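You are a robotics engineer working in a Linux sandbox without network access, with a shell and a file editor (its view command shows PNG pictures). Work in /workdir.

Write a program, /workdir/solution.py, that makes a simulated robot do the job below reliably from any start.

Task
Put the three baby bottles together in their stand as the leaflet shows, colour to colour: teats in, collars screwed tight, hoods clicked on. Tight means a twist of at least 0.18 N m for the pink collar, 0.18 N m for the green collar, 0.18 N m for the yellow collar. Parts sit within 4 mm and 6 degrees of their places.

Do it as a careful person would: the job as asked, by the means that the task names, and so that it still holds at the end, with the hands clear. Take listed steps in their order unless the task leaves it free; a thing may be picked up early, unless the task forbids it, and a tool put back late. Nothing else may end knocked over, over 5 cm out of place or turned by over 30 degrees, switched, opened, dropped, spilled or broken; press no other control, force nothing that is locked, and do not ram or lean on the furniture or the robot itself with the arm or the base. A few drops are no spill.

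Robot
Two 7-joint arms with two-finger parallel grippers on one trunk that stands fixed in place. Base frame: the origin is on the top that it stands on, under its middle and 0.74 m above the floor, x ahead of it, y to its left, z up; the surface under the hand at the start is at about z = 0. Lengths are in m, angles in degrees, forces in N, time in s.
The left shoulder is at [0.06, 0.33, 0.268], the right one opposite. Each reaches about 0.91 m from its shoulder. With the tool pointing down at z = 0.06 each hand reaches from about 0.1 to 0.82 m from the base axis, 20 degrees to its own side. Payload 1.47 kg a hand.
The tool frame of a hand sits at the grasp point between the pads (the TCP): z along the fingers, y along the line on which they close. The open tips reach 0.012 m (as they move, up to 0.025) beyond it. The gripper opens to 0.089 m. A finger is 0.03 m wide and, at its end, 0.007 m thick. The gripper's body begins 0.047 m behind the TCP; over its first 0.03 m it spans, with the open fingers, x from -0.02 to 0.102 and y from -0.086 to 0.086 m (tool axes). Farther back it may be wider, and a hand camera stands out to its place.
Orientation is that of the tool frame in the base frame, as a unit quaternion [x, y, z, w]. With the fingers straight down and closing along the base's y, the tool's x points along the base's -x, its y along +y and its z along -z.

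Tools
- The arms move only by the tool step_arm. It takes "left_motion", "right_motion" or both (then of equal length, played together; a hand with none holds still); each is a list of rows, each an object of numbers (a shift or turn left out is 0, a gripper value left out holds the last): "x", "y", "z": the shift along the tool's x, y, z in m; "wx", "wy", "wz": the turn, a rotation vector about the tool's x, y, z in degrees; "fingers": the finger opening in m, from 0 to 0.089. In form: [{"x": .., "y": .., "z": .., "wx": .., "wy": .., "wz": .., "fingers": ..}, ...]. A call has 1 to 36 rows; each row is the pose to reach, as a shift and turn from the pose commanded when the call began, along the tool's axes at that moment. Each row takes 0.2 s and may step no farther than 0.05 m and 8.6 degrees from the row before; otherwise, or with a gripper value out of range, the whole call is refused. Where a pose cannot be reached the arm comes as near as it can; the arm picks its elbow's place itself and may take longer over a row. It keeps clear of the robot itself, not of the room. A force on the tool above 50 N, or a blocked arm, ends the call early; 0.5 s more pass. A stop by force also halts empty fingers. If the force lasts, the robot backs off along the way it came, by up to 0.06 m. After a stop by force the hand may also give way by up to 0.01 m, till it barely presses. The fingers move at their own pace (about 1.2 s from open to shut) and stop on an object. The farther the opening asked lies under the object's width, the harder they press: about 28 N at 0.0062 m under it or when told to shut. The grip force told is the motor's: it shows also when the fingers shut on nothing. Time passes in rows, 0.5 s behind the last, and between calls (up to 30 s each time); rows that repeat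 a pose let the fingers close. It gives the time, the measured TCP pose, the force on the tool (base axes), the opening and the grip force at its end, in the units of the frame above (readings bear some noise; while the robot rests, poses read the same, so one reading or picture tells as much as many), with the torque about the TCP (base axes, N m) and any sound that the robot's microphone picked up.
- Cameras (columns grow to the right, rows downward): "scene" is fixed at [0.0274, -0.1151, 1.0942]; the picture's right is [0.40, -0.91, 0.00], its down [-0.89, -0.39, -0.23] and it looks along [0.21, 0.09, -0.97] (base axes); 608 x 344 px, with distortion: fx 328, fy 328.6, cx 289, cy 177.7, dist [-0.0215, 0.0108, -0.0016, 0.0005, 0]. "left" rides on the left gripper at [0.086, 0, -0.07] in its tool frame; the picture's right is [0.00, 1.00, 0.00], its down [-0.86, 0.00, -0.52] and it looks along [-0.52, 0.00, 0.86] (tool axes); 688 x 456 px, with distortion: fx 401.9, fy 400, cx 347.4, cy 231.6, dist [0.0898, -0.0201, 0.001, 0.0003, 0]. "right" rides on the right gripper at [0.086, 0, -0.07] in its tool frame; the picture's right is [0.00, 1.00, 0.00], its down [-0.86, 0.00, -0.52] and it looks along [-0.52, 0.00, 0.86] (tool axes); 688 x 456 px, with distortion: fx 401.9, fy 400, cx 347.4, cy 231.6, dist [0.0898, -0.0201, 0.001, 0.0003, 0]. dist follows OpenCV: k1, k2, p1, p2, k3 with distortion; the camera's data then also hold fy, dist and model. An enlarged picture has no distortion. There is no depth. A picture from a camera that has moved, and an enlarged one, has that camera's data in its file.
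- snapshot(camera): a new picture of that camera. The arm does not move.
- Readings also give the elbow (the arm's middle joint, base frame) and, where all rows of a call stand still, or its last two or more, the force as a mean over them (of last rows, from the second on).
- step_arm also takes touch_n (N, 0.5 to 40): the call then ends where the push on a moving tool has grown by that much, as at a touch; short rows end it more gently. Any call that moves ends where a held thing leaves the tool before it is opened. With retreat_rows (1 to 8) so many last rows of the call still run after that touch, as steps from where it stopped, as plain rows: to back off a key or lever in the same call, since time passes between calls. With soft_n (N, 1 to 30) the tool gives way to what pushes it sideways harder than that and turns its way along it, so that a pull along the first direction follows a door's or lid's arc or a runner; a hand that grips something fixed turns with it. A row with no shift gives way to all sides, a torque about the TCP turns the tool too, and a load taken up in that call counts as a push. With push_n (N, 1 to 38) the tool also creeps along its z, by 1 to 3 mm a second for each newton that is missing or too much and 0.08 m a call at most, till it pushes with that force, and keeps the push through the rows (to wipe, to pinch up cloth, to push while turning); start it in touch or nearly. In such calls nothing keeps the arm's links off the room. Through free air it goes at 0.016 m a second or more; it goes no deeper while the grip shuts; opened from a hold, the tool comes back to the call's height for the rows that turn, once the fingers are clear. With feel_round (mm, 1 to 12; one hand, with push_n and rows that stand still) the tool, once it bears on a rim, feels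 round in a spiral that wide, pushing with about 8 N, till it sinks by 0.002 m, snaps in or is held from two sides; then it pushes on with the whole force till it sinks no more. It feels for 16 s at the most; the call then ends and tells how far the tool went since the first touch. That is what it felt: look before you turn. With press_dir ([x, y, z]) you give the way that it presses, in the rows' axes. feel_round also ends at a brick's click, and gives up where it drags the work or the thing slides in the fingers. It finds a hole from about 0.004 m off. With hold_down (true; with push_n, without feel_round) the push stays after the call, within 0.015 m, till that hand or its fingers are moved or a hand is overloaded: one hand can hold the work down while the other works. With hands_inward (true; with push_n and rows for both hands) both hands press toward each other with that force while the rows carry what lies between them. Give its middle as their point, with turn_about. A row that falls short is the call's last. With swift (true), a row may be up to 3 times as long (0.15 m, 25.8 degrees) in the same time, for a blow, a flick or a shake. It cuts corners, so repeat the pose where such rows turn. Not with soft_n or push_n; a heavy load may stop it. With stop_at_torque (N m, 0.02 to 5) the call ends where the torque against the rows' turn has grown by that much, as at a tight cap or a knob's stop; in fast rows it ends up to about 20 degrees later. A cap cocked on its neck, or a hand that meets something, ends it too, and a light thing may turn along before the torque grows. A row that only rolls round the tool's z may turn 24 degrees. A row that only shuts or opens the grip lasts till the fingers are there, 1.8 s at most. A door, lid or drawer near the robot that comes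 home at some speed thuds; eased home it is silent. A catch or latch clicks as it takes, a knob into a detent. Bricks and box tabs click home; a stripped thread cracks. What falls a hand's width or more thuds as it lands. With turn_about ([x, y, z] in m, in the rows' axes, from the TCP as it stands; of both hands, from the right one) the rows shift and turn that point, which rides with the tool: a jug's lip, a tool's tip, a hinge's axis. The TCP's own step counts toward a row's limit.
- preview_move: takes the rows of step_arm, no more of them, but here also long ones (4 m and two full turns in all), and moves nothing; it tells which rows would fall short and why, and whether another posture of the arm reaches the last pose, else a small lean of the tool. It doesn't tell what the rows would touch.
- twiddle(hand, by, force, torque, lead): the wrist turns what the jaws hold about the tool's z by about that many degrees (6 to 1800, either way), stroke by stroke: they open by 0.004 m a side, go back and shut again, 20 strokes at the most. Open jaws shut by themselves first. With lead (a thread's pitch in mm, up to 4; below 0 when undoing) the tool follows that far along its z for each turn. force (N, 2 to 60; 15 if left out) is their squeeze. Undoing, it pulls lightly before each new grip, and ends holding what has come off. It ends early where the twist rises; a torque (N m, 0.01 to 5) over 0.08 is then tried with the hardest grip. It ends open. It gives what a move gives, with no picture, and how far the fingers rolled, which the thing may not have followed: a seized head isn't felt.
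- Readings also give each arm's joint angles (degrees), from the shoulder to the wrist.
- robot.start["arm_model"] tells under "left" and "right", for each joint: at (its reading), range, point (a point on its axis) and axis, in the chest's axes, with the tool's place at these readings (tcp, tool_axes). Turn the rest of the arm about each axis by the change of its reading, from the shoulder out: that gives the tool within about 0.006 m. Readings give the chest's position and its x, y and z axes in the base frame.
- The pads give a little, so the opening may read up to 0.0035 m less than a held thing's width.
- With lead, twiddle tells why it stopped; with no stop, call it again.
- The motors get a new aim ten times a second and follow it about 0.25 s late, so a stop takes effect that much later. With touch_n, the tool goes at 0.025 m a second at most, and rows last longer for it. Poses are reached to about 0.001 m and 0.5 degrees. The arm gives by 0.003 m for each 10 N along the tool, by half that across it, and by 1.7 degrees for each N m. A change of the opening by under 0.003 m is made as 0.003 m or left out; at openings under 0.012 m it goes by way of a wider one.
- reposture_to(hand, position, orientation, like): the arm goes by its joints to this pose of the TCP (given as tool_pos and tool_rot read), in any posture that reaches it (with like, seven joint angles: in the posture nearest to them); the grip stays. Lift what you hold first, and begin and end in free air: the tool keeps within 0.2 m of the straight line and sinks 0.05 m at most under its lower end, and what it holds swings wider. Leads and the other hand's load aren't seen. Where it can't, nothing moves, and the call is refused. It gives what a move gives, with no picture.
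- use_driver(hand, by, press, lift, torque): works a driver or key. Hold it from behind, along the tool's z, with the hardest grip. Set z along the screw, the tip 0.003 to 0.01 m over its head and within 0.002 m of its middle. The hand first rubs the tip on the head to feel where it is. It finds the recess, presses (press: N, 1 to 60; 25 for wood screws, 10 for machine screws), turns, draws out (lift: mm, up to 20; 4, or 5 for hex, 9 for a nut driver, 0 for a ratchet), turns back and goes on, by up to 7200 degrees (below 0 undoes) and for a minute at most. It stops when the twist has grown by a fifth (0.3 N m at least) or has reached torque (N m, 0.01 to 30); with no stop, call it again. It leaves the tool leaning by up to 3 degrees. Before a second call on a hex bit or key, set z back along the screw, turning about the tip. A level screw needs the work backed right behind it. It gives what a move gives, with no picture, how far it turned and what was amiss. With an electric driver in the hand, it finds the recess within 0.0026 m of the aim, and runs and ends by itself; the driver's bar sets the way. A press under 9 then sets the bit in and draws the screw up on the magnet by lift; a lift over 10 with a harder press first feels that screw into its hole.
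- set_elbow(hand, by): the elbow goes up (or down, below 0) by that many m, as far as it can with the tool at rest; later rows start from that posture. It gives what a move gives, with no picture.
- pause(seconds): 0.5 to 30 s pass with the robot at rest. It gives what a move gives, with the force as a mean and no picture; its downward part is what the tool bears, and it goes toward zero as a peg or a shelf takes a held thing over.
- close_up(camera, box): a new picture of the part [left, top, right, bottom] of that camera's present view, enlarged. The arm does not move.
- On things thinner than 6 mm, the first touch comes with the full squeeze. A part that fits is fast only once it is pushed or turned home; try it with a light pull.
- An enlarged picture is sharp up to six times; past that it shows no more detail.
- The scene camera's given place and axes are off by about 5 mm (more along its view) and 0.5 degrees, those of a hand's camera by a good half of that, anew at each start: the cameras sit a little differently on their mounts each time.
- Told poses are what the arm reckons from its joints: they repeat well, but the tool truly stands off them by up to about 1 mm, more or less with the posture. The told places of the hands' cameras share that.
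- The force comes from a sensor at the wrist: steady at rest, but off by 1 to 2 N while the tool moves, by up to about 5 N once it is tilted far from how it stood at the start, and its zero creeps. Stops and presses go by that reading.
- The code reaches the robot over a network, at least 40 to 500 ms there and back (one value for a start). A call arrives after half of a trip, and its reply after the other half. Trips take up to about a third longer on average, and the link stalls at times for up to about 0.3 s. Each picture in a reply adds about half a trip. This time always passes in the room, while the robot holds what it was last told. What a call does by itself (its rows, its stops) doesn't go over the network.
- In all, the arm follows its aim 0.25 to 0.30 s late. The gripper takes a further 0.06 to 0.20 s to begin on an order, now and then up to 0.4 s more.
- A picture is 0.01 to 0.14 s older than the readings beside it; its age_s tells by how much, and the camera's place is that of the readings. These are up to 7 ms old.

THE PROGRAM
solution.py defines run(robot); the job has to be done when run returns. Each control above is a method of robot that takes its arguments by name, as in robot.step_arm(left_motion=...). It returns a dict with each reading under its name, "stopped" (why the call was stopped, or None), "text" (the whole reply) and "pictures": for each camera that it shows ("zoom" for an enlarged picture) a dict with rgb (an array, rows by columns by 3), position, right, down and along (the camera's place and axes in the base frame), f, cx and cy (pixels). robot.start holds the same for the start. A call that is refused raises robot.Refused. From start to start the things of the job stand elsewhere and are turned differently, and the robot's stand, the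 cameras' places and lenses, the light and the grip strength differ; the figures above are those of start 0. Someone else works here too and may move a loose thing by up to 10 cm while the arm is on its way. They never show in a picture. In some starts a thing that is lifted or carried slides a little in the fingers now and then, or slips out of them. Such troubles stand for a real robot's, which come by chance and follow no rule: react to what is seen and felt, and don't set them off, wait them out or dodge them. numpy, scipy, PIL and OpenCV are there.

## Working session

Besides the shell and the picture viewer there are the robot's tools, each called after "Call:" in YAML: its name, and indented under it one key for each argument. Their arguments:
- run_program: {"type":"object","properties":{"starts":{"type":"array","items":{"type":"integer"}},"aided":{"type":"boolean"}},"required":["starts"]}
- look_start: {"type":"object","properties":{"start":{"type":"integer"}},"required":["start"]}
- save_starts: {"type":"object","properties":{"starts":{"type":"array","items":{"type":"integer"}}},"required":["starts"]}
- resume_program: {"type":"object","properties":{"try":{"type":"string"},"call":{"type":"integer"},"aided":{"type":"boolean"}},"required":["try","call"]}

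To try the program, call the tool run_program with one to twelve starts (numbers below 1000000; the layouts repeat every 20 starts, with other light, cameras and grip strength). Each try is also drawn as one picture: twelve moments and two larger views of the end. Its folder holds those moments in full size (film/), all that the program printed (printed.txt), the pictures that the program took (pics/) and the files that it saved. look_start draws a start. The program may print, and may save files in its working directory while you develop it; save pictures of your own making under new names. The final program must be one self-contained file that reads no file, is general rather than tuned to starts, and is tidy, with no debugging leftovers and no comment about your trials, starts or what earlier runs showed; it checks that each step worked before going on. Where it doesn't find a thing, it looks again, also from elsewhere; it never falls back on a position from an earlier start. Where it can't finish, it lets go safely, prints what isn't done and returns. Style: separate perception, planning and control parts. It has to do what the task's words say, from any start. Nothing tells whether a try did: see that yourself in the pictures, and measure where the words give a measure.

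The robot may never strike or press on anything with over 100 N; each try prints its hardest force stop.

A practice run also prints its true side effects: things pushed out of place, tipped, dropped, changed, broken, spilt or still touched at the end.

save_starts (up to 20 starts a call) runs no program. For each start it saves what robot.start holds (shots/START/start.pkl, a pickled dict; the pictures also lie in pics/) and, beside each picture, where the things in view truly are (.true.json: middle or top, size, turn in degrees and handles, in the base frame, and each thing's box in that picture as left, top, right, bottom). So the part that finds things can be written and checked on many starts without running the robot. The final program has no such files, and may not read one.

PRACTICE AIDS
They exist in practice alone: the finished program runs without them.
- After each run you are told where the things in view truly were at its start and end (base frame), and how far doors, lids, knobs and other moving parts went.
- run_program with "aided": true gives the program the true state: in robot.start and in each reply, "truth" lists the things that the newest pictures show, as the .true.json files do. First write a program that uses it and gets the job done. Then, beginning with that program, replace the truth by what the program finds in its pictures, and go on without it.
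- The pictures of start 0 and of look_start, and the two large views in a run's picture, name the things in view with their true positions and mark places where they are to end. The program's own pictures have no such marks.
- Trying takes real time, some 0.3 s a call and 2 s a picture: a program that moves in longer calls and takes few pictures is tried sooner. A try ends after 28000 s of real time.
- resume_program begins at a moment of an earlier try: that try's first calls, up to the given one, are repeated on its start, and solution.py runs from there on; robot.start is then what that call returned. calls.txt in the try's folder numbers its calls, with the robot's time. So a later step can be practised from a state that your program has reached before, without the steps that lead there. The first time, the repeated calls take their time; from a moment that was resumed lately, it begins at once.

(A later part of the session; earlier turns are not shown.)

Call:
run_program:
  starts: [2000,2001,2002,2003,2004,2005,2006,2007,2008,2009,2010,2011]

```text
start 2000: the program ran to its end; ended at 1084 s after 609 calls; force stops 0; side effects: none; picture: runs/048_start2000/film.png
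truly, at the start (base frame, m): bottle stand middle [0.382, -0.042, 0.02], turned -91.0 degrees; pink baby bottle middle [0.235, 0.206, 0.056], turned -88.0 degrees; teat middle [0.531, 0.361, 0.019], turned 77.0 degrees; green baby bottle middle [0.379, 0.311, 0.056], turned -175.0 degrees; teat middle [0.442, 0.194, 0.019], turned -152.0 degrees; yellow baby bottle middle [0.556, 0.029, 0.056], turned 120.0 degrees; teat middle [0.332, 0.149, 0.019], turned 33.0 degrees; pink collar middle [0.285, -0.427, 0.009], turned -132.0 degrees; pink hood middle [0.53, -0.126, 0.023], turned 146.0 degrees; green collar middle [0.201, -0.281, 0.009], turned -172.0 degrees; green hood middle [0.216, -0.186, 0.023], turned -163.0 degrees; yellow collar middle [0.248, 0.047, 0.009], turned 124.0 degrees; yellow hood middle [0.318, -0.275, 0.023], turned 10.0 degrees; leaflet middle [0.711, -0.004, 0.133], turned -89.0 degrees
truly, at the end (base frame, m): bottle stand middle [0.381, -0.042, 0.02], turned -91.0 degrees; pink baby bottle middle [0.382, 0.047, 0.064], turned -128.0 degrees; teat middle [0.38, -0.133, 0.135], turned 16.0 degrees; green baby bottle middle [0.381, -0.042, 0.064], turned 134.0 degrees; teat middle [0.381, -0.043, 0.135], turned 178.0 degrees; yellow baby bottle middle [0.38, -0.133, 0.064], turned 129.0 degrees; teat middle [0.383, 0.047, 0.135], turned -6.0 degrees; pink collar middle [0.382, 0.047, 0.117], turned 84.0 degrees; pink hood middle [0.382, 0.047, 0.141], turned 176.0 degrees; green collar middle [0.381, -0.042, 0.117], turned -44.0 degrees; green hood middle [0.381, -0.042, 0.141], turned -134.0 degrees; yellow collar middle [0.38, -0.133, 0.117], turned -129.0 degrees; yellow hood middle [0.38, -0.133, 0.141], turned 20.0 degrees;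 leaflet middle [0.711, -0.004, 0.133], turned -89.0 degrees
The pink collar is tight: 0.43 N m after 575 degrees.
The green collar is tight: 0.35 N m after 593 degrees.
The yellow collar is tight: 0.40 N m after 596 degrees.
All three bottles are put together.

start 2001: the program ran to its end; ended at 998 s after 578 calls; force stops 0; side effects: none; picture: runs/048_start2001/film.png
truly, at the start (base frame, m): bottle stand middle [0.413, -0.158, 0.02], turned -90.0 degrees; pink baby bottle middle [0.523, 0.098, 0.056], turned 92.0 degrees; teat middle [0.476, 0.175, 0.019], turned 46.0 degrees; green baby bottle middle [0.217, -0.17, 0.056], turned -134.0 degrees; teat middle [0.18, 0.019, 0.019], turned 102.0 degrees; yellow baby bottle middle [0.39, 0.185, 0.056], turned -127.0 degrees; teat middle [0.427, 0.317, 0.019], turned 98.0 degrees; pink collar middle [0.508, -0.394, 0.009], turned 131.0 degrees; pink hood middle [0.309, -0.135, 0.023], turned 120.0 degrees; green collar middle [0.261, -0.413, 0.009], turned 42.0 degrees; green hood middle [0.521, -0.217, 0.023], turned 4.0 degrees; yellow collar middle [0.492, -0.608, 0.009], turned 142.0 degrees; yellow hood middle [0.403, -0.353, 0.023], turned -104.0 degrees; leaflet middle [0.688, -0.206, 0.133], turned -82.0 degrees
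truly, at the end (base frame, m): bottle stand middle [0.414, -0.159, 0.02], turned -90.0 degrees; pink baby bottle middle [0.413, -0.069, 0.064], turned 94.0 degrees; teat middle [0.414, -0.16, 0.135], turned 23.0 degrees; green baby bottle middle [0.415, -0.159, 0.064], turned -105.0 degrees; teat middle [0.413, -0.069, 0.135], turned 62.0 degrees; yellow baby bottle middle [0.415, -0.249, 0.064], turned -170.0 degrees; teat middle [0.415, -0.249, 0.135], turned 39.0 degrees; pink collar middle [0.413, -0.069, 0.117], turned -35.0 degrees; pink hood middle [0.413, -0.069, 0.141], turned 9.0 degrees; green collar middle [0.415, -0.159, 0.117], turned 141.0 degrees; green hood middle [0.415, -0.159, 0.141], turned 47.0 degrees; yellow collar middle [0.415, -0.249, 0.117], turned -24.0 degrees; yellow hood middle [0.415, -0.249, 0.141], turned -4.0 degrees; leaflet middle [0.688, -0.206, 0.133], turned -82.0 degrees
The pink collar is tight: 0.37 N m after 585 degrees.
The green collar is tight: 0.39 N m after 590 degrees.
The yellow collar is tight: 0.36 N m after 596 degrees.
All three bottles are put together.

start 2002: the program ran to its end; ended at 1107 s after 580 calls; force stops 0; side effects: none; picture: runs/048_start2002/film.png
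truly, at the start (base frame, m): bottle stand middle [0.37, 0.158, 0.02], turned -27.0 degrees; pink baby bottle middle [0.214, 0.519, 0.056], turned -149.0 degrees; teat middle [0.396, 0.305, 0.019], turned 144.0 degrees; green baby bottle middle [0.367, 0.41, 0.056], turned 144.0 degrees; teat middle [0.312, 0.326, 0.019], turned -89.0 degrees; pink collar middle [0.119, 0.037, 0.009], turned -151.0 degrees; pink hood middle [0.303, -0.138, 0.023], turned 138.0 degrees; green collar middle [0.312, -0.31, 0.009], turned 168.0 degrees; green hood middle [0.169, 0.24, 0.023], turned 123.0 degrees; yellow collar middle [0.096, -0.053, 0.009], turned 58.0 degrees; yellow hood middle [0.299, -0.045, 0.023], turned -15.0 degrees; leaflet middle [0.635, 0.162, 0.133], turned -92.0 degrees
truly, at the end (base frame, m): bottle stand middle [0.371, 0.157, 0.02], turned -27.0 degrees; pink baby bottle middle [0.29, 0.198, 0.064], turned 129.0 degrees; teat middle [0.371, 0.157, 0.135], turned 113.0 degrees; green baby bottle middle [0.371, 0.156, 0.064], turned 103.0 degrees; teat middle [0.29, 0.199, 0.135], turned -89.0 degrees; yellow baby bottle middle [0.45, 0.117, 0.064], turned -137.0 degrees; teat middle [0.45, 0.117, 0.135], turned 16.0 degrees; pink collar middle [0.29, 0.198, 0.117], turned 17.0 degrees; pink hood middle [0.29, 0.198, 0.141], turned 170.0 degrees; green collar middle [0.371, 0.156, 0.117], turned 1.0 degrees; green hood middle [0.371, 0.156, 0.141], turned 153.0 degrees; yellow collar middle [0.45, 0.117, 0.117], turned 150.0 degrees; yellow hood middle [0.45, 0.117, 0.141], turned 15.0 degrees; leaflet middle [0.635, 0.162, 0.133], turned -92.0 degrees
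The pink collar is tight: 0.45 N m after 573 degrees.
The green collar is tight: 0.35 N m after 569 degrees.
The yellow collar is tight: 0.40 N m after 628 degrees.
All three bottles are put together.

start 2003: the program ran to its end; ended at 1113 s after 645 calls; force stops 0; side effects: none; picture: runs/048_start2003/film.png
truly, at the start (base frame, m): bottle stand middle [0.365, 0.131, 0.02], turned -90.0 degrees; pink baby bottle middle [0.467, 0.199, 0.056], turned -160.0 degrees; teat middle [0.058, 0.227, 0.019], turned 106.0 degrees; green baby bottle middle [0.399, 0.458, 0.056], turned -149.0 degrees; teat middle [0.199, 0.11, 0.019], turned 8.0 degrees; yellow baby bottle middle [0.228, 0.353, 0.056], turned 108.0 degrees; teat middle [0.289, 0.464, 0.019], turned 92.0 degrees; pink collar middle [0.265, 0.245, 0.009], turned -148.0 degrees; pink hood middle [0.114, -0.1, 0.023], turned -153.0 degrees; green collar middle [0.373, -0.165, 0.009], turned -130.0 degrees; green hood middle [0.228, -0.038, 0.023], turned 109.0 degrees; yellow collar middle [0.467, 0.103, 0.009], turned 20.0 degrees; yellow hood middle [0.332, -0.072, 0.023], turned -76.0 degrees; leaflet middle [0.646, 0.077, 0.133], turned -99.0 degrees
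truly, at the end (base frame, m): bottle stand middle [0.365, 0.133, 0.02], turned -90.0 degrees; pink baby bottle middle [0.366, 0.223, 0.064], turned -160.0 degrees; teat middle [0.366, 0.133, 0.135], turned 158.0 degrees; green baby bottle middle [0.365, 0.133, 0.064], turned 126.0 degrees; teat middle [0.366, 0.224, 0.135], turned -2.0 degrees; yellow baby bottle middle [0.365, 0.043, 0.064], turned -2.0 degrees; teat middle [0.365, 0.043, 0.135], turned 22.0 degrees; pink collar middle [0.366, 0.223, 0.117], turned -64.0 degrees; pink hood middle [0.366, 0.223, 0.141], turned -173.0 degrees; green collar middle [0.365, 0.133, 0.117], turned 35.0 degrees; green hood middle [0.365, 0.133, 0.141], turned 140.0 degrees; yellow collar middle [0.365, 0.043, 0.117], turned 121.0 degrees; yellow hood middle [0.365, 0.043, 0.141], turned -66.0 degrees; leaflet middle [0.646, 0.077, 0.133], turned -99.0 degrees
Trouble: the green bottle slipped out of the fingers.
Trouble: the yellow bottle slipped out of the fingers.
The pink collar is tight: 0.47 N m after 567 degrees.
The green collar is tight: 0.48 N m after 578 degrees.
The yellow collar is tight: 0.40 N m after 599 degrees.
All three bottles are put together.

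start 2004: the program ran to its end; ended at 1088 s after 562 calls; force stops 0; side effects: none; picture: runs/048_start2004/film.png
truly, at the start (base frame, m): bottle stand middle [0.403, 0.089, 0.02], turned -80.0 degrees; pink baby bottle middle [0.225, 0.089, 0.056], turned 152.0 degrees; teat middle [0.207, 0.347, 0.019], turned 127.0 degrees; green baby bottle middle [0.557, 0.168, 0.056], turned -142.0 degrees; teat middle [0.275, 0.268, 0.019], turned -83.0 degrees; yellow baby bottle middle [0.384, 0.412, 0.056], turned 109.0 degrees; teat middle [0.371, 0.297, 0.019], turned 74.0 degrees; pink collar middle [0.485, -0.297, 0.009], turned -87.0 degrees; pink hood middle [0.396, -0.128, 0.023], turned -27.0 degrees; green collar middle [0.299, -0.214, 0.009], turned 108.0 degrees; green hood middle [0.521, 0.075, 0.023], turned -83.0 degrees; yellow collar middle [0.505, -0.132, 0.009], turned -12.0 degrees; yellow hood middle [0.281, -0.061, 0.023], turned -96.0 degrees; leaflet middle [0.732, 0.078, 0.133], turned -93.0 degrees
truly, at the end (base frame, m): bottle stand middle [0.403, 0.089, 0.02], turned -80.0 degrees; pink baby bottle middle [0.387, 0.177, 0.064], turned -170.0 degrees; teat middle [0.419, 0.001, 0.135], turned 66.0 degrees; green baby bottle middle [0.403, 0.089, 0.064], turned -163.0 degrees; teat middle [0.403, 0.089, 0.135], turned -103.0 degrees; yellow baby bottle middle [0.418, 0.001, 0.064], turned 59.0 degrees; teat middle [0.387, 0.177, 0.135], turned 72.0 degrees; pink collar middle [0.387, 0.177, 0.117], turned 119.0 degrees; pink hood middle [0.387, 0.177, 0.141], turned -8.0 degrees; green collar middle [0.403, 0.089, 0.117], turned -127.0 degrees; green hood middle [0.403, 0.089, 0.141], turned -93.0 degrees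; yellow collar middle [0.418, 0.001, 0.117], turned 163.0 degrees; yellow hood middle [0.418, 0.001, 0.141], turned -86.0 degrees; leaflet middle [0.732, 0.078, 0.133], turned -93.0 degrees
The pink collar is tight: 0.39 N m after 582 degrees.
The green collar is tight: 0.57 N m after 636 degrees.
The yellow collar is tight: 0.35 N m after 577 degrees.
All three bottles are put together.

start 2005: the program ran to its end; ended at 1062 s after 609 calls; force stops 0; side effects: none; picture: runs/048_start2005/film.png
truly, at the start (base frame, m): bottle stand middle [0.444, 0.024, 0.02], turned -8.0 degrees; pink baby bottle middle [0.338, 0.42, 0.056], turned 4.0 degrees; teat middle [0.153, 0.208, 0.019], turned 95.0 degrees; green baby bottle middle [0.326, 0.313, 0.056], turned -167.0 degrees; teat middle [0.253, 0.036, 0.019], turned 126.0 degrees; yellow baby bottle middle [0.635, 0.333, 0.056], turned 104.0 degrees; teat middle [0.23, 0.28, 0.019], turned 133.0 degrees; pink collar middle [0.35, -0.211, 0.009], turned 113.0 degrees; pink hood middle [0.267, -0.102, 0.023], turned -49.0 degrees; green collar middle [0.457, -0.31, 0.009], turned -112.0 degrees; green hood middle [0.354, 0.149, 0.023], turned 49.0 degrees; yellow collar middle [0.214, -0.252, 0.009], turned -108.0 degrees; yellow hood middle [0.139, 0.039, 0.023], turned -18.0 degrees; leaflet middle [0.744, 0.054, 0.133], turned -90.0 degrees
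truly, at the end (base frame, m): bottle stand middle [0.445, 0.023, 0.02], turned -8.0 degrees; pink baby bottle middle [0.356, 0.035, 0.064], turned -56.0 degrees; teat middle [0.534, 0.012, 0.135], turned 114.0 degrees; green baby bottle middle [0.446, 0.024, 0.064], turned 152.0 degrees; teat middle [0.356, 0.035, 0.135], turned 117.0 degrees; yellow baby bottle middle [0.534, 0.011, 0.064], turned 74.0 degrees; teat middle [0.446, 0.023, 0.135], turned -175.0 degrees; pink collar middle [0.356, 0.035, 0.117], turned -73.0 degrees; pink hood middle [0.356, 0.035, 0.141], turned -42.0 degrees; green collar middle [0.446, 0.024, 0.117], turned 63.0 degrees; green hood middle [0.446, 0.024, 0.141], turned 50.0 degrees; yellow collar middle [0.534, 0.011, 0.117], turned -22.0 degrees; yellow hood middle [0.534, 0.011, 0.141], turned 152.0 degrees; leaflet middle [0.744, 0.054, 0.133], turned -90.0 degrees
The pink collar is tight: 0.50 N m after 575 degrees.
Trouble: the green collar slipped out of the fingers.
The green collar is tight: 0.50 N m after 570 degrees.
The yellow collar is tight: 0.52 N m after 574 degrees.
All three bottles are put together.

start 2006: the program ran to its end; ended at 994 s after 600 calls; force stops 0; side effects: none; picture: runs/048_start2006/film.png
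truly, at the start (base frame, m): bottle stand middle [0.37, 0.0, 0.02], turned -90.0 degrees; pink baby bottle middle [0.477, 0.176, 0.056], turned 50.0 degrees; teat middle [0.226, 0.387, 0.019], turned 34.0 degrees; green baby bottle middle [0.146, 0.154, 0.056], turned -26.0 degrees; teat middle [0.303, 0.47, 0.019], turned -9.0 degrees; yellow baby bottle middle [0.376, 0.241, 0.056], turned 174.0 degrees; teat middle [0.29, 0.229, 0.019], turned -40.0 degrees; pink collar middle [0.169, -0.029, 0.009], turned 90.0 degrees; pink hood middle [0.269, -0.06, 0.023], turned 166.0 degrees; green collar middle [0.279, -0.241, 0.009], turned 89.0 degrees; green hood middle [0.468, -0.019, 0.023], turned -23.0 degrees; yellow collar middle [0.247, 0.102, 0.009], turned 122.0 degrees; yellow hood middle [0.204, -0.428, 0.023], turned -165.0 degrees; leaflet middle [0.646, -0.07, 0.133], turned -90.0 degrees
truly, at the end (base frame, m): bottle stand middle [0.37, 0.0, 0.02], turned -90.0 degrees; pink baby bottle middle [0.371, 0.09, 0.064], turned 28.0 degrees; teat middle [0.37, 0.0, 0.135], turned -37.0 degrees; green baby bottle middle [0.37, 0.0, 0.064], turned 53.0 degrees; teat middle [0.37, -0.091, 0.135], turned -85.0 degrees; yellow baby bottle middle [0.371, -0.09, 0.064], turned 145.0 degrees; teat middle [0.371, 0.089, 0.135], turned -73.0 degrees; pink collar middle [0.371, 0.09, 0.117], turned -93.0 degrees; pink hood middle [0.371, 0.09, 0.141], turned -74.0 degrees; green collar middle [0.37, 0.0, 0.117], turned -129.0 degrees; green hood middle [0.37, 0.0, 0.141], turned 7.0 degrees; yellow collar middle [0.371, -0.09, 0.117], turned -88.0 degrees; yellow hood middle [0.371, -0.09, 0.141], turned -85.0 degrees; leaflet middle [0.646, -0.07, 0.133],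 turned -90.0 degrees
The pink collar is tight: 0.35 N m after 581 degrees.
The green collar is tight: 0.48 N m after 599 degrees.
The yellow collar is tight: 0.51 N m after 578 degrees.
All three bottles are put together.

start 2007: the program ran to its end; ended at 971 s after 599 calls; force stops 0; side effects: none; picture: runs/048_start2007/film.png
truly, at the start (base frame, m): bottle stand middle [0.408, 0.152, 0.02], turned -91.0 degrees; pink baby bottle middle [0.567, 0.386, 0.056], turned -120.0 degrees; teat middle [0.38, 0.39, 0.019], turned -136.0 degrees; green baby bottle middle [0.461, 0.397, 0.056], turned -52.0 degrees; teat middle [0.568, 0.298, 0.019], turned -160.0 degrees; yellow baby bottle middle [0.266, 0.06, 0.056], turned 160.0 degrees; teat middle [0.299, 0.473, 0.019], turned -109.0 degrees; pink collar middle [0.251, -0.044, 0.009], turned 42.0 degrees; pink hood middle [0.315, 0.176, 0.023], turned -21.0 degrees; green collar middle [0.461, -0.078, 0.009], turned -11.0 degrees; green hood middle [0.378, -0.169, 0.023], turned -120.0 degrees; yellow collar middle [0.35, -0.249, 0.009], turned 73.0 degrees; yellow hood middle [0.561, 0.003, 0.023], turned 128.0 degrees; leaflet middle [0.739, 0.094, 0.133], turned -88.0 degrees
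truly, at the end (base frame, m): bottle stand middle [0.409, 0.152, 0.02], turned -91.0 degrees; pink baby bottle middle [0.411, 0.242, 0.064], turned -139.0 degrees; teat middle [0.41, 0.243, 0.135], turned -155.0 degrees; green baby bottle middle [0.41, 0.152, 0.064], turned -104.0 degrees; teat middle [0.409, 0.152, 0.135], turned 139.0 degrees; yellow baby bottle middle [0.408, 0.063, 0.064], turned 159.0 degrees; teat middle [0.408, 0.063, 0.135], turned -180.0 degrees; pink collar middle [0.411, 0.242, 0.117], turned -117.0 degrees; pink hood middle [0.411, 0.242, 0.141], turned -162.0 degrees; green collar middle [0.41, 0.152, 0.117], turned 137.0 degrees; green hood middle [0.41, 0.152, 0.141], turned -91.0 degrees; yellow collar middle [0.408, 0.063, 0.117], turned -123.0 degrees; yellow hood middle [0.408, 0.063, 0.141], turned 118.0 degrees; leaflet middle [0.739, 0.094, 0.133], turned -88.0 degrees
The pink collar is tight: 0.33 N m after 578 degrees.
The green collar is tight: 0.49 N m after 578 degrees.
The yellow collar is tight: 0.49 N m after 575 degrees.
All three bottles are put together.

start 2008: the program ran to its end; ended at 1238 s after 711 calls; force stops 0; side effects: none; picture: runs/048_start2008/film.png
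truly, at the start (base frame, m): bottle stand middle [0.458, 0.05, 0.02], turned 108.0 degrees; pink baby bottle middle [0.282, 0.108, 0.056], turned -69.0 degrees; teat middle [0.237, 0.239, 0.019], turned 88.0 degrees; green baby bottle middle [0.29, -0.07, 0.056], turned 17.0 degrees; teat middle [0.184, -0.038, 0.019], turned -55.0 degrees; yellow baby bottle middle [0.113, 0.175, 0.056], turned 0.0 degrees; teat middle [0.353, 0.303, 0.019], turned -4.0 degrees; pink collar middle [0.197, -0.4, 0.009], turned 119.0 degrees; pink hood middle [0.474, -0.23, 0.023], turned 71.0 degrees; green collar middle [0.225, -0.172, 0.009], turned 116.0 degrees; green hood middle [0.377, -0.269, 0.023], turned -63.0 degrees; yellow collar middle [0.428, -0.54, 0.009], turned -42.0 degrees; yellow hood middle [0.432, -0.393, 0.023], turned -47.0 degrees; leaflet middle [0.72, -0.102, 0.133], turned -85.0 degrees
truly, at the end (base frame, m): bottle stand middle [0.457, 0.05, 0.02], turned 108.0 degrees; pink baby bottle middle [0.484, -0.037, 0.064], turned -58.0 degrees; teat middle [0.43, 0.136, 0.135], turned 39.0 degrees; green baby bottle middle [0.458, 0.05, 0.064], turned 28.0 degrees; teat middle [0.484, -0.037, 0.135], turned -94.0 degrees; yellow baby bottle middle [0.431, 0.136, 0.064], turned 39.0 degrees; teat middle [0.458, 0.05, 0.135], turned -24.0 degrees; pink collar middle [0.484, -0.037, 0.117], turned -19.0 degrees; pink hood middle [0.484, -0.037, 0.141], turned 94.0 degrees; green collar middle [0.458, 0.05, 0.117], turned -52.0 degrees; green hood middle [0.458, 0.05, 0.141], turned -12.0 degrees; yellow collar middle [0.431, 0.136, 0.117], turned 178.0 degrees; yellow hood middle [0.431, 0.136, 0.141], turned -147.0 degrees; leaflet middle [0.72,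 -0.102, 0.133], turned -85.0 degrees
The pink collar is tight: 0.43 N m after 570 degrees.
The green collar is tight: 0.42 N m after 570 degrees.
The yellow collar is tight: 0.38 N m after 580 degrees.
Trouble: the yellow hood slipped out of the fingers.
All three bottles are put together.

start 2009: the program ran to its end; ended at 955 s after 550 calls; force stops 0; side effects: none; picture: runs/048_start2009/film.png
truly, at the start (base frame, m): bottle stand middle [0.463, -0.09, 0.02], turned 61.0 degrees; pink baby bottle middle [0.562, 0.205, 0.056], turned -171.0 degrees; teat middle [0.337, 0.37, 0.019], turned 152.0 degrees; green baby bottle middle [0.312, 0.181, 0.056], turned -103.0 degrees; teat middle [0.144, 0.004, 0.019], turned -146.0 degrees; yellow baby bottle middle [0.064, 0.153, 0.056], turned -120.0 degrees; teat middle [0.421, 0.114, 0.019], turned 109.0 degrees; pink collar middle [0.576, -0.287, 0.009], turned 11.0 degrees; pink hood middle [0.282, -0.111, 0.023], turned 42.0 degrees; green collar middle [0.507, -0.413, 0.009], turned 4.0 degrees; green hood middle [0.175, -0.141, 0.023], turned -85.0 degrees; yellow collar middle [0.415, -0.352, 0.009], turned 28.0 degrees; yellow hood middle [0.173, -0.281, 0.023], turned 104.0 degrees; leaflet middle [0.722, -0.105, 0.133], turned -90.0 degrees
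truly, at the end (base frame, m): bottle stand middle [0.463, -0.092, 0.02], turned 61.0 degrees; pink baby bottle middle [0.419, -0.171, 0.064], turned 149.0 degrees; teat middle [0.505, -0.014, 0.135], turned 103.0 degrees; green baby bottle middle [0.463, -0.092, 0.064], turned -154.0 degrees; teat middle [0.462, -0.093, 0.135], turned -117.0 degrees; yellow baby bottle middle [0.506, -0.013, 0.064], turned -129.0 degrees; teat middle [0.419, -0.171, 0.135], turned 78.0 degrees; pink collar middle [0.419, -0.171, 0.117], turned 6.0 degrees; pink hood middle [0.419, -0.171, 0.141], turned 32.0 degrees; green collar middle [0.463, -0.092, 0.117], turned -171.0 degrees; green hood middle [0.463, -0.092, 0.141], turned -72.0 degrees; yellow collar middle [0.506, -0.013, 0.117], turned -141.0 degrees; yellow hood middle [0.506, -0.013, 0.141], turned 127.0 degrees; leaflet middle [0.722, -0.105, 0.133], turned -90.0 degrees
The pink collar is tight: 0.33 N m after 595 degrees.
The green collar is tight: 0.58 N m after 577 degrees.
The yellow collar is tight: 0.39 N m after 571 degrees.
All three bottles are put together.

start 2010: the program ran to its end; ended at 1054 s after 623 calls; force stops 0; side effects: none; picture: runs/048_start2010/film.png
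truly, at the start (base frame, m): bottle stand middle [0.459, 0.079, 0.02], turned -174.0 degrees; pink baby bottle middle [0.297, 0.193, 0.056], turned -97.0 degrees; teat middle [0.321, 0.387, 0.019], turned -64.0 degrees; green baby bottle middle [0.177, 0.259, 0.056], turned -37.0 degrees; teat middle [0.515, 0.444, 0.019], turned -162.0 degrees; yellow baby bottle middle [0.249, 0.114, 0.056], turned -162.0 degrees; teat middle [0.353, 0.294, 0.019], turned -85.0 degrees; pink collar middle [0.278, -0.143, 0.009], turned -72.0 degrees; pink hood middle [0.182, -0.009, 0.023], turned -174.0 degrees; green collar middle [0.555, -0.064, 0.009], turned 108.0 degrees; green hood middle [0.408, -0.085, 0.023], turned 142.0 degrees; yellow collar middle [0.448, -0.23, 0.009], turned 22.0 degrees; yellow hood middle [0.324, -0.229, 0.023], turned -44.0 degrees
truly, at the end (base frame, m): bottle stand middle [0.461, 0.079, 0.02], turned -174.0 degrees; pink baby bottle middle [0.55, 0.089, 0.064], turned 98.0 degrees; teat middle [0.461, 0.079, 0.135], turned -105.0 degrees; green baby bottle middle [0.461, 0.079, 0.064], turned -137.0 degrees; teat middle [0.371, 0.07, 0.135], turned 149.0 degrees; yellow baby bottle middle [0.371, 0.069, 0.064], turned -144.0 degrees; teat middle [0.551, 0.088, 0.135], turned -111.0 degrees; pink collar middle [0.55, 0.089, 0.117], turned 71.0 degrees; pink hood middle [0.55, 0.089, 0.141], turned -134.0 degrees; green collar middle [0.461, 0.079, 0.117], turned -108.0 degrees; green hood middle [0.461, 0.079, 0.141], turned 152.0 degrees; yellow collar middle [0.371, 0.069, 0.117], turned -158.0 degrees; yellow hood middle [0.371, 0.069, 0.141], turned -14.0 degrees; leaflet middle [0.753, 0.154, 0.133], turned -90.0 degrees
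Trouble: the pink bottle slipped out of the fingers.
The pink collar is tight: 0.35 N m after 579 degrees.
The green collar is tight: 0.38 N m after 590 degrees.
The yellow collar is tight: 0.53 N m after 580 degrees.
All three bottles are put together.

start 2011: the program ran to its end; ended at 893 s after 546 calls; force stops 0; side effects: none; picture: runs/048_start2011/film.png
truly, at the start (base frame, m): bottle stand middle [0.478, -0.144, 0.02], turned -180.0 degrees; pink baby bottle middle [0.442, 0.052, 0.056], turned 80.0 degrees; teat middle [0.551, 0.082, 0.019], turned 33.0 degrees; green baby bottle middle [0.335, 0.366, 0.056], turned 120.0 degrees; teat middle [0.25, -0.229, 0.019], turned 47.0 degrees; yellow baby bottle middle [0.222, -0.089, 0.056], turned -98.0 degrees; teat middle [0.33, 0.126, 0.019], turned 112.0 degrees; pink collar middle [0.393, -0.318, 0.009], turned 89.0 degrees; pink hood middle [0.406, -0.046, 0.023], turned -151.0 degrees; green collar middle [0.473, -0.377, 0.009], turned -3.0 degrees; green hood middle [0.302, -0.451, 0.023], turned 23.0 degrees; yellow collar middle [0.15, 0.026, 0.009], turned 87.0 degrees; yellow hood middle [0.518, -0.264, 0.023], turned -174.0 degrees; leaflet middle [0.742, -0.052, 0.133], turned -89.0 degrees
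truly, at the end (base frame, m): bottle stand middle [0.479, -0.144, 0.02], turned -180.0 degrees; pink baby bottle middle [0.568, -0.144, 0.064], turned 49.0 degrees; teat middle [0.568, -0.144, 0.135], turned 12.0 degrees; green baby bottle middle [0.478, -0.144, 0.064], turned 71.0 degrees; teat middle [0.478, -0.143, 0.135], turned 67.0 degrees; yellow baby bottle middle [0.389, -0.144, 0.064], turned -127.0 degrees; teat middle [0.389, -0.145, 0.135], turned 83.0 degrees; pink collar middle [0.568, -0.144, 0.117], turned -102.0 degrees; pink hood middle [0.568, -0.144, 0.141], turned 149.0 degrees; green collar middle [0.478, -0.144, 0.117], turned 174.0 degrees; green hood middle [0.478, -0.144, 0.141], turned 79.0 degrees; yellow collar middle [0.389, -0.144, 0.117], turned -147.0 degrees; yellow hood middle [0.389, -0.144, 0.141], turned -127.0 degrees; leaflet middle [0.742, -0.052, 0.133], turned -89.0 degrees
The pink collar is tight: 0.40 N m after 574 degrees.
The green collar is tight: 0.33 N m after 576 degrees.
The yellow collar is tight: 0.43 N m after 579 degrees.
All three bottles are put together.
```

```bash
cd /workdir && ls runs/048_start2003 runs/048_start2003/film && cat > t_end.py <<'EOF'
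import sys,glob,cv2,numpy as np
ims=[]
for d in sorted(glob.glob(f'runs/{sys.argv[1]}_start*')):
    f=sorted(glob.glob(d+'/pics/*.png'),key=lambda f:int(f.split('/')[-1].split('_')[0]))[-2]
    im=cv2.resize(cv2.imread(f),(480,318),interpolation=cv2.INTER_AREA); cv2.putText(im,d.split('start')[1],(5,22),0,.8,(0,0,255),2); ims.append(im)
while len(ims)%4: ims.append(ims[0]*0)
cv2.imwrite('tmp/a.png',np.vstack([np.hstack(ims[k:k+4]) for k in range(0,len(ims),4)]))
EOF
python3 t_end.py 048
```

```text
runs/048_start2003:
calls.txt
film
film.png
pics
printed.txt
solution.py

runs/048_start2003/film:
00_0s.png
01_61s.png
02_87s.png
03_132s.png
04_208s.png
05_261s.png
06_379s.png
07_472s.png
08_650s.png
09_896s.png
10_994s.png
11_1113s.png
```

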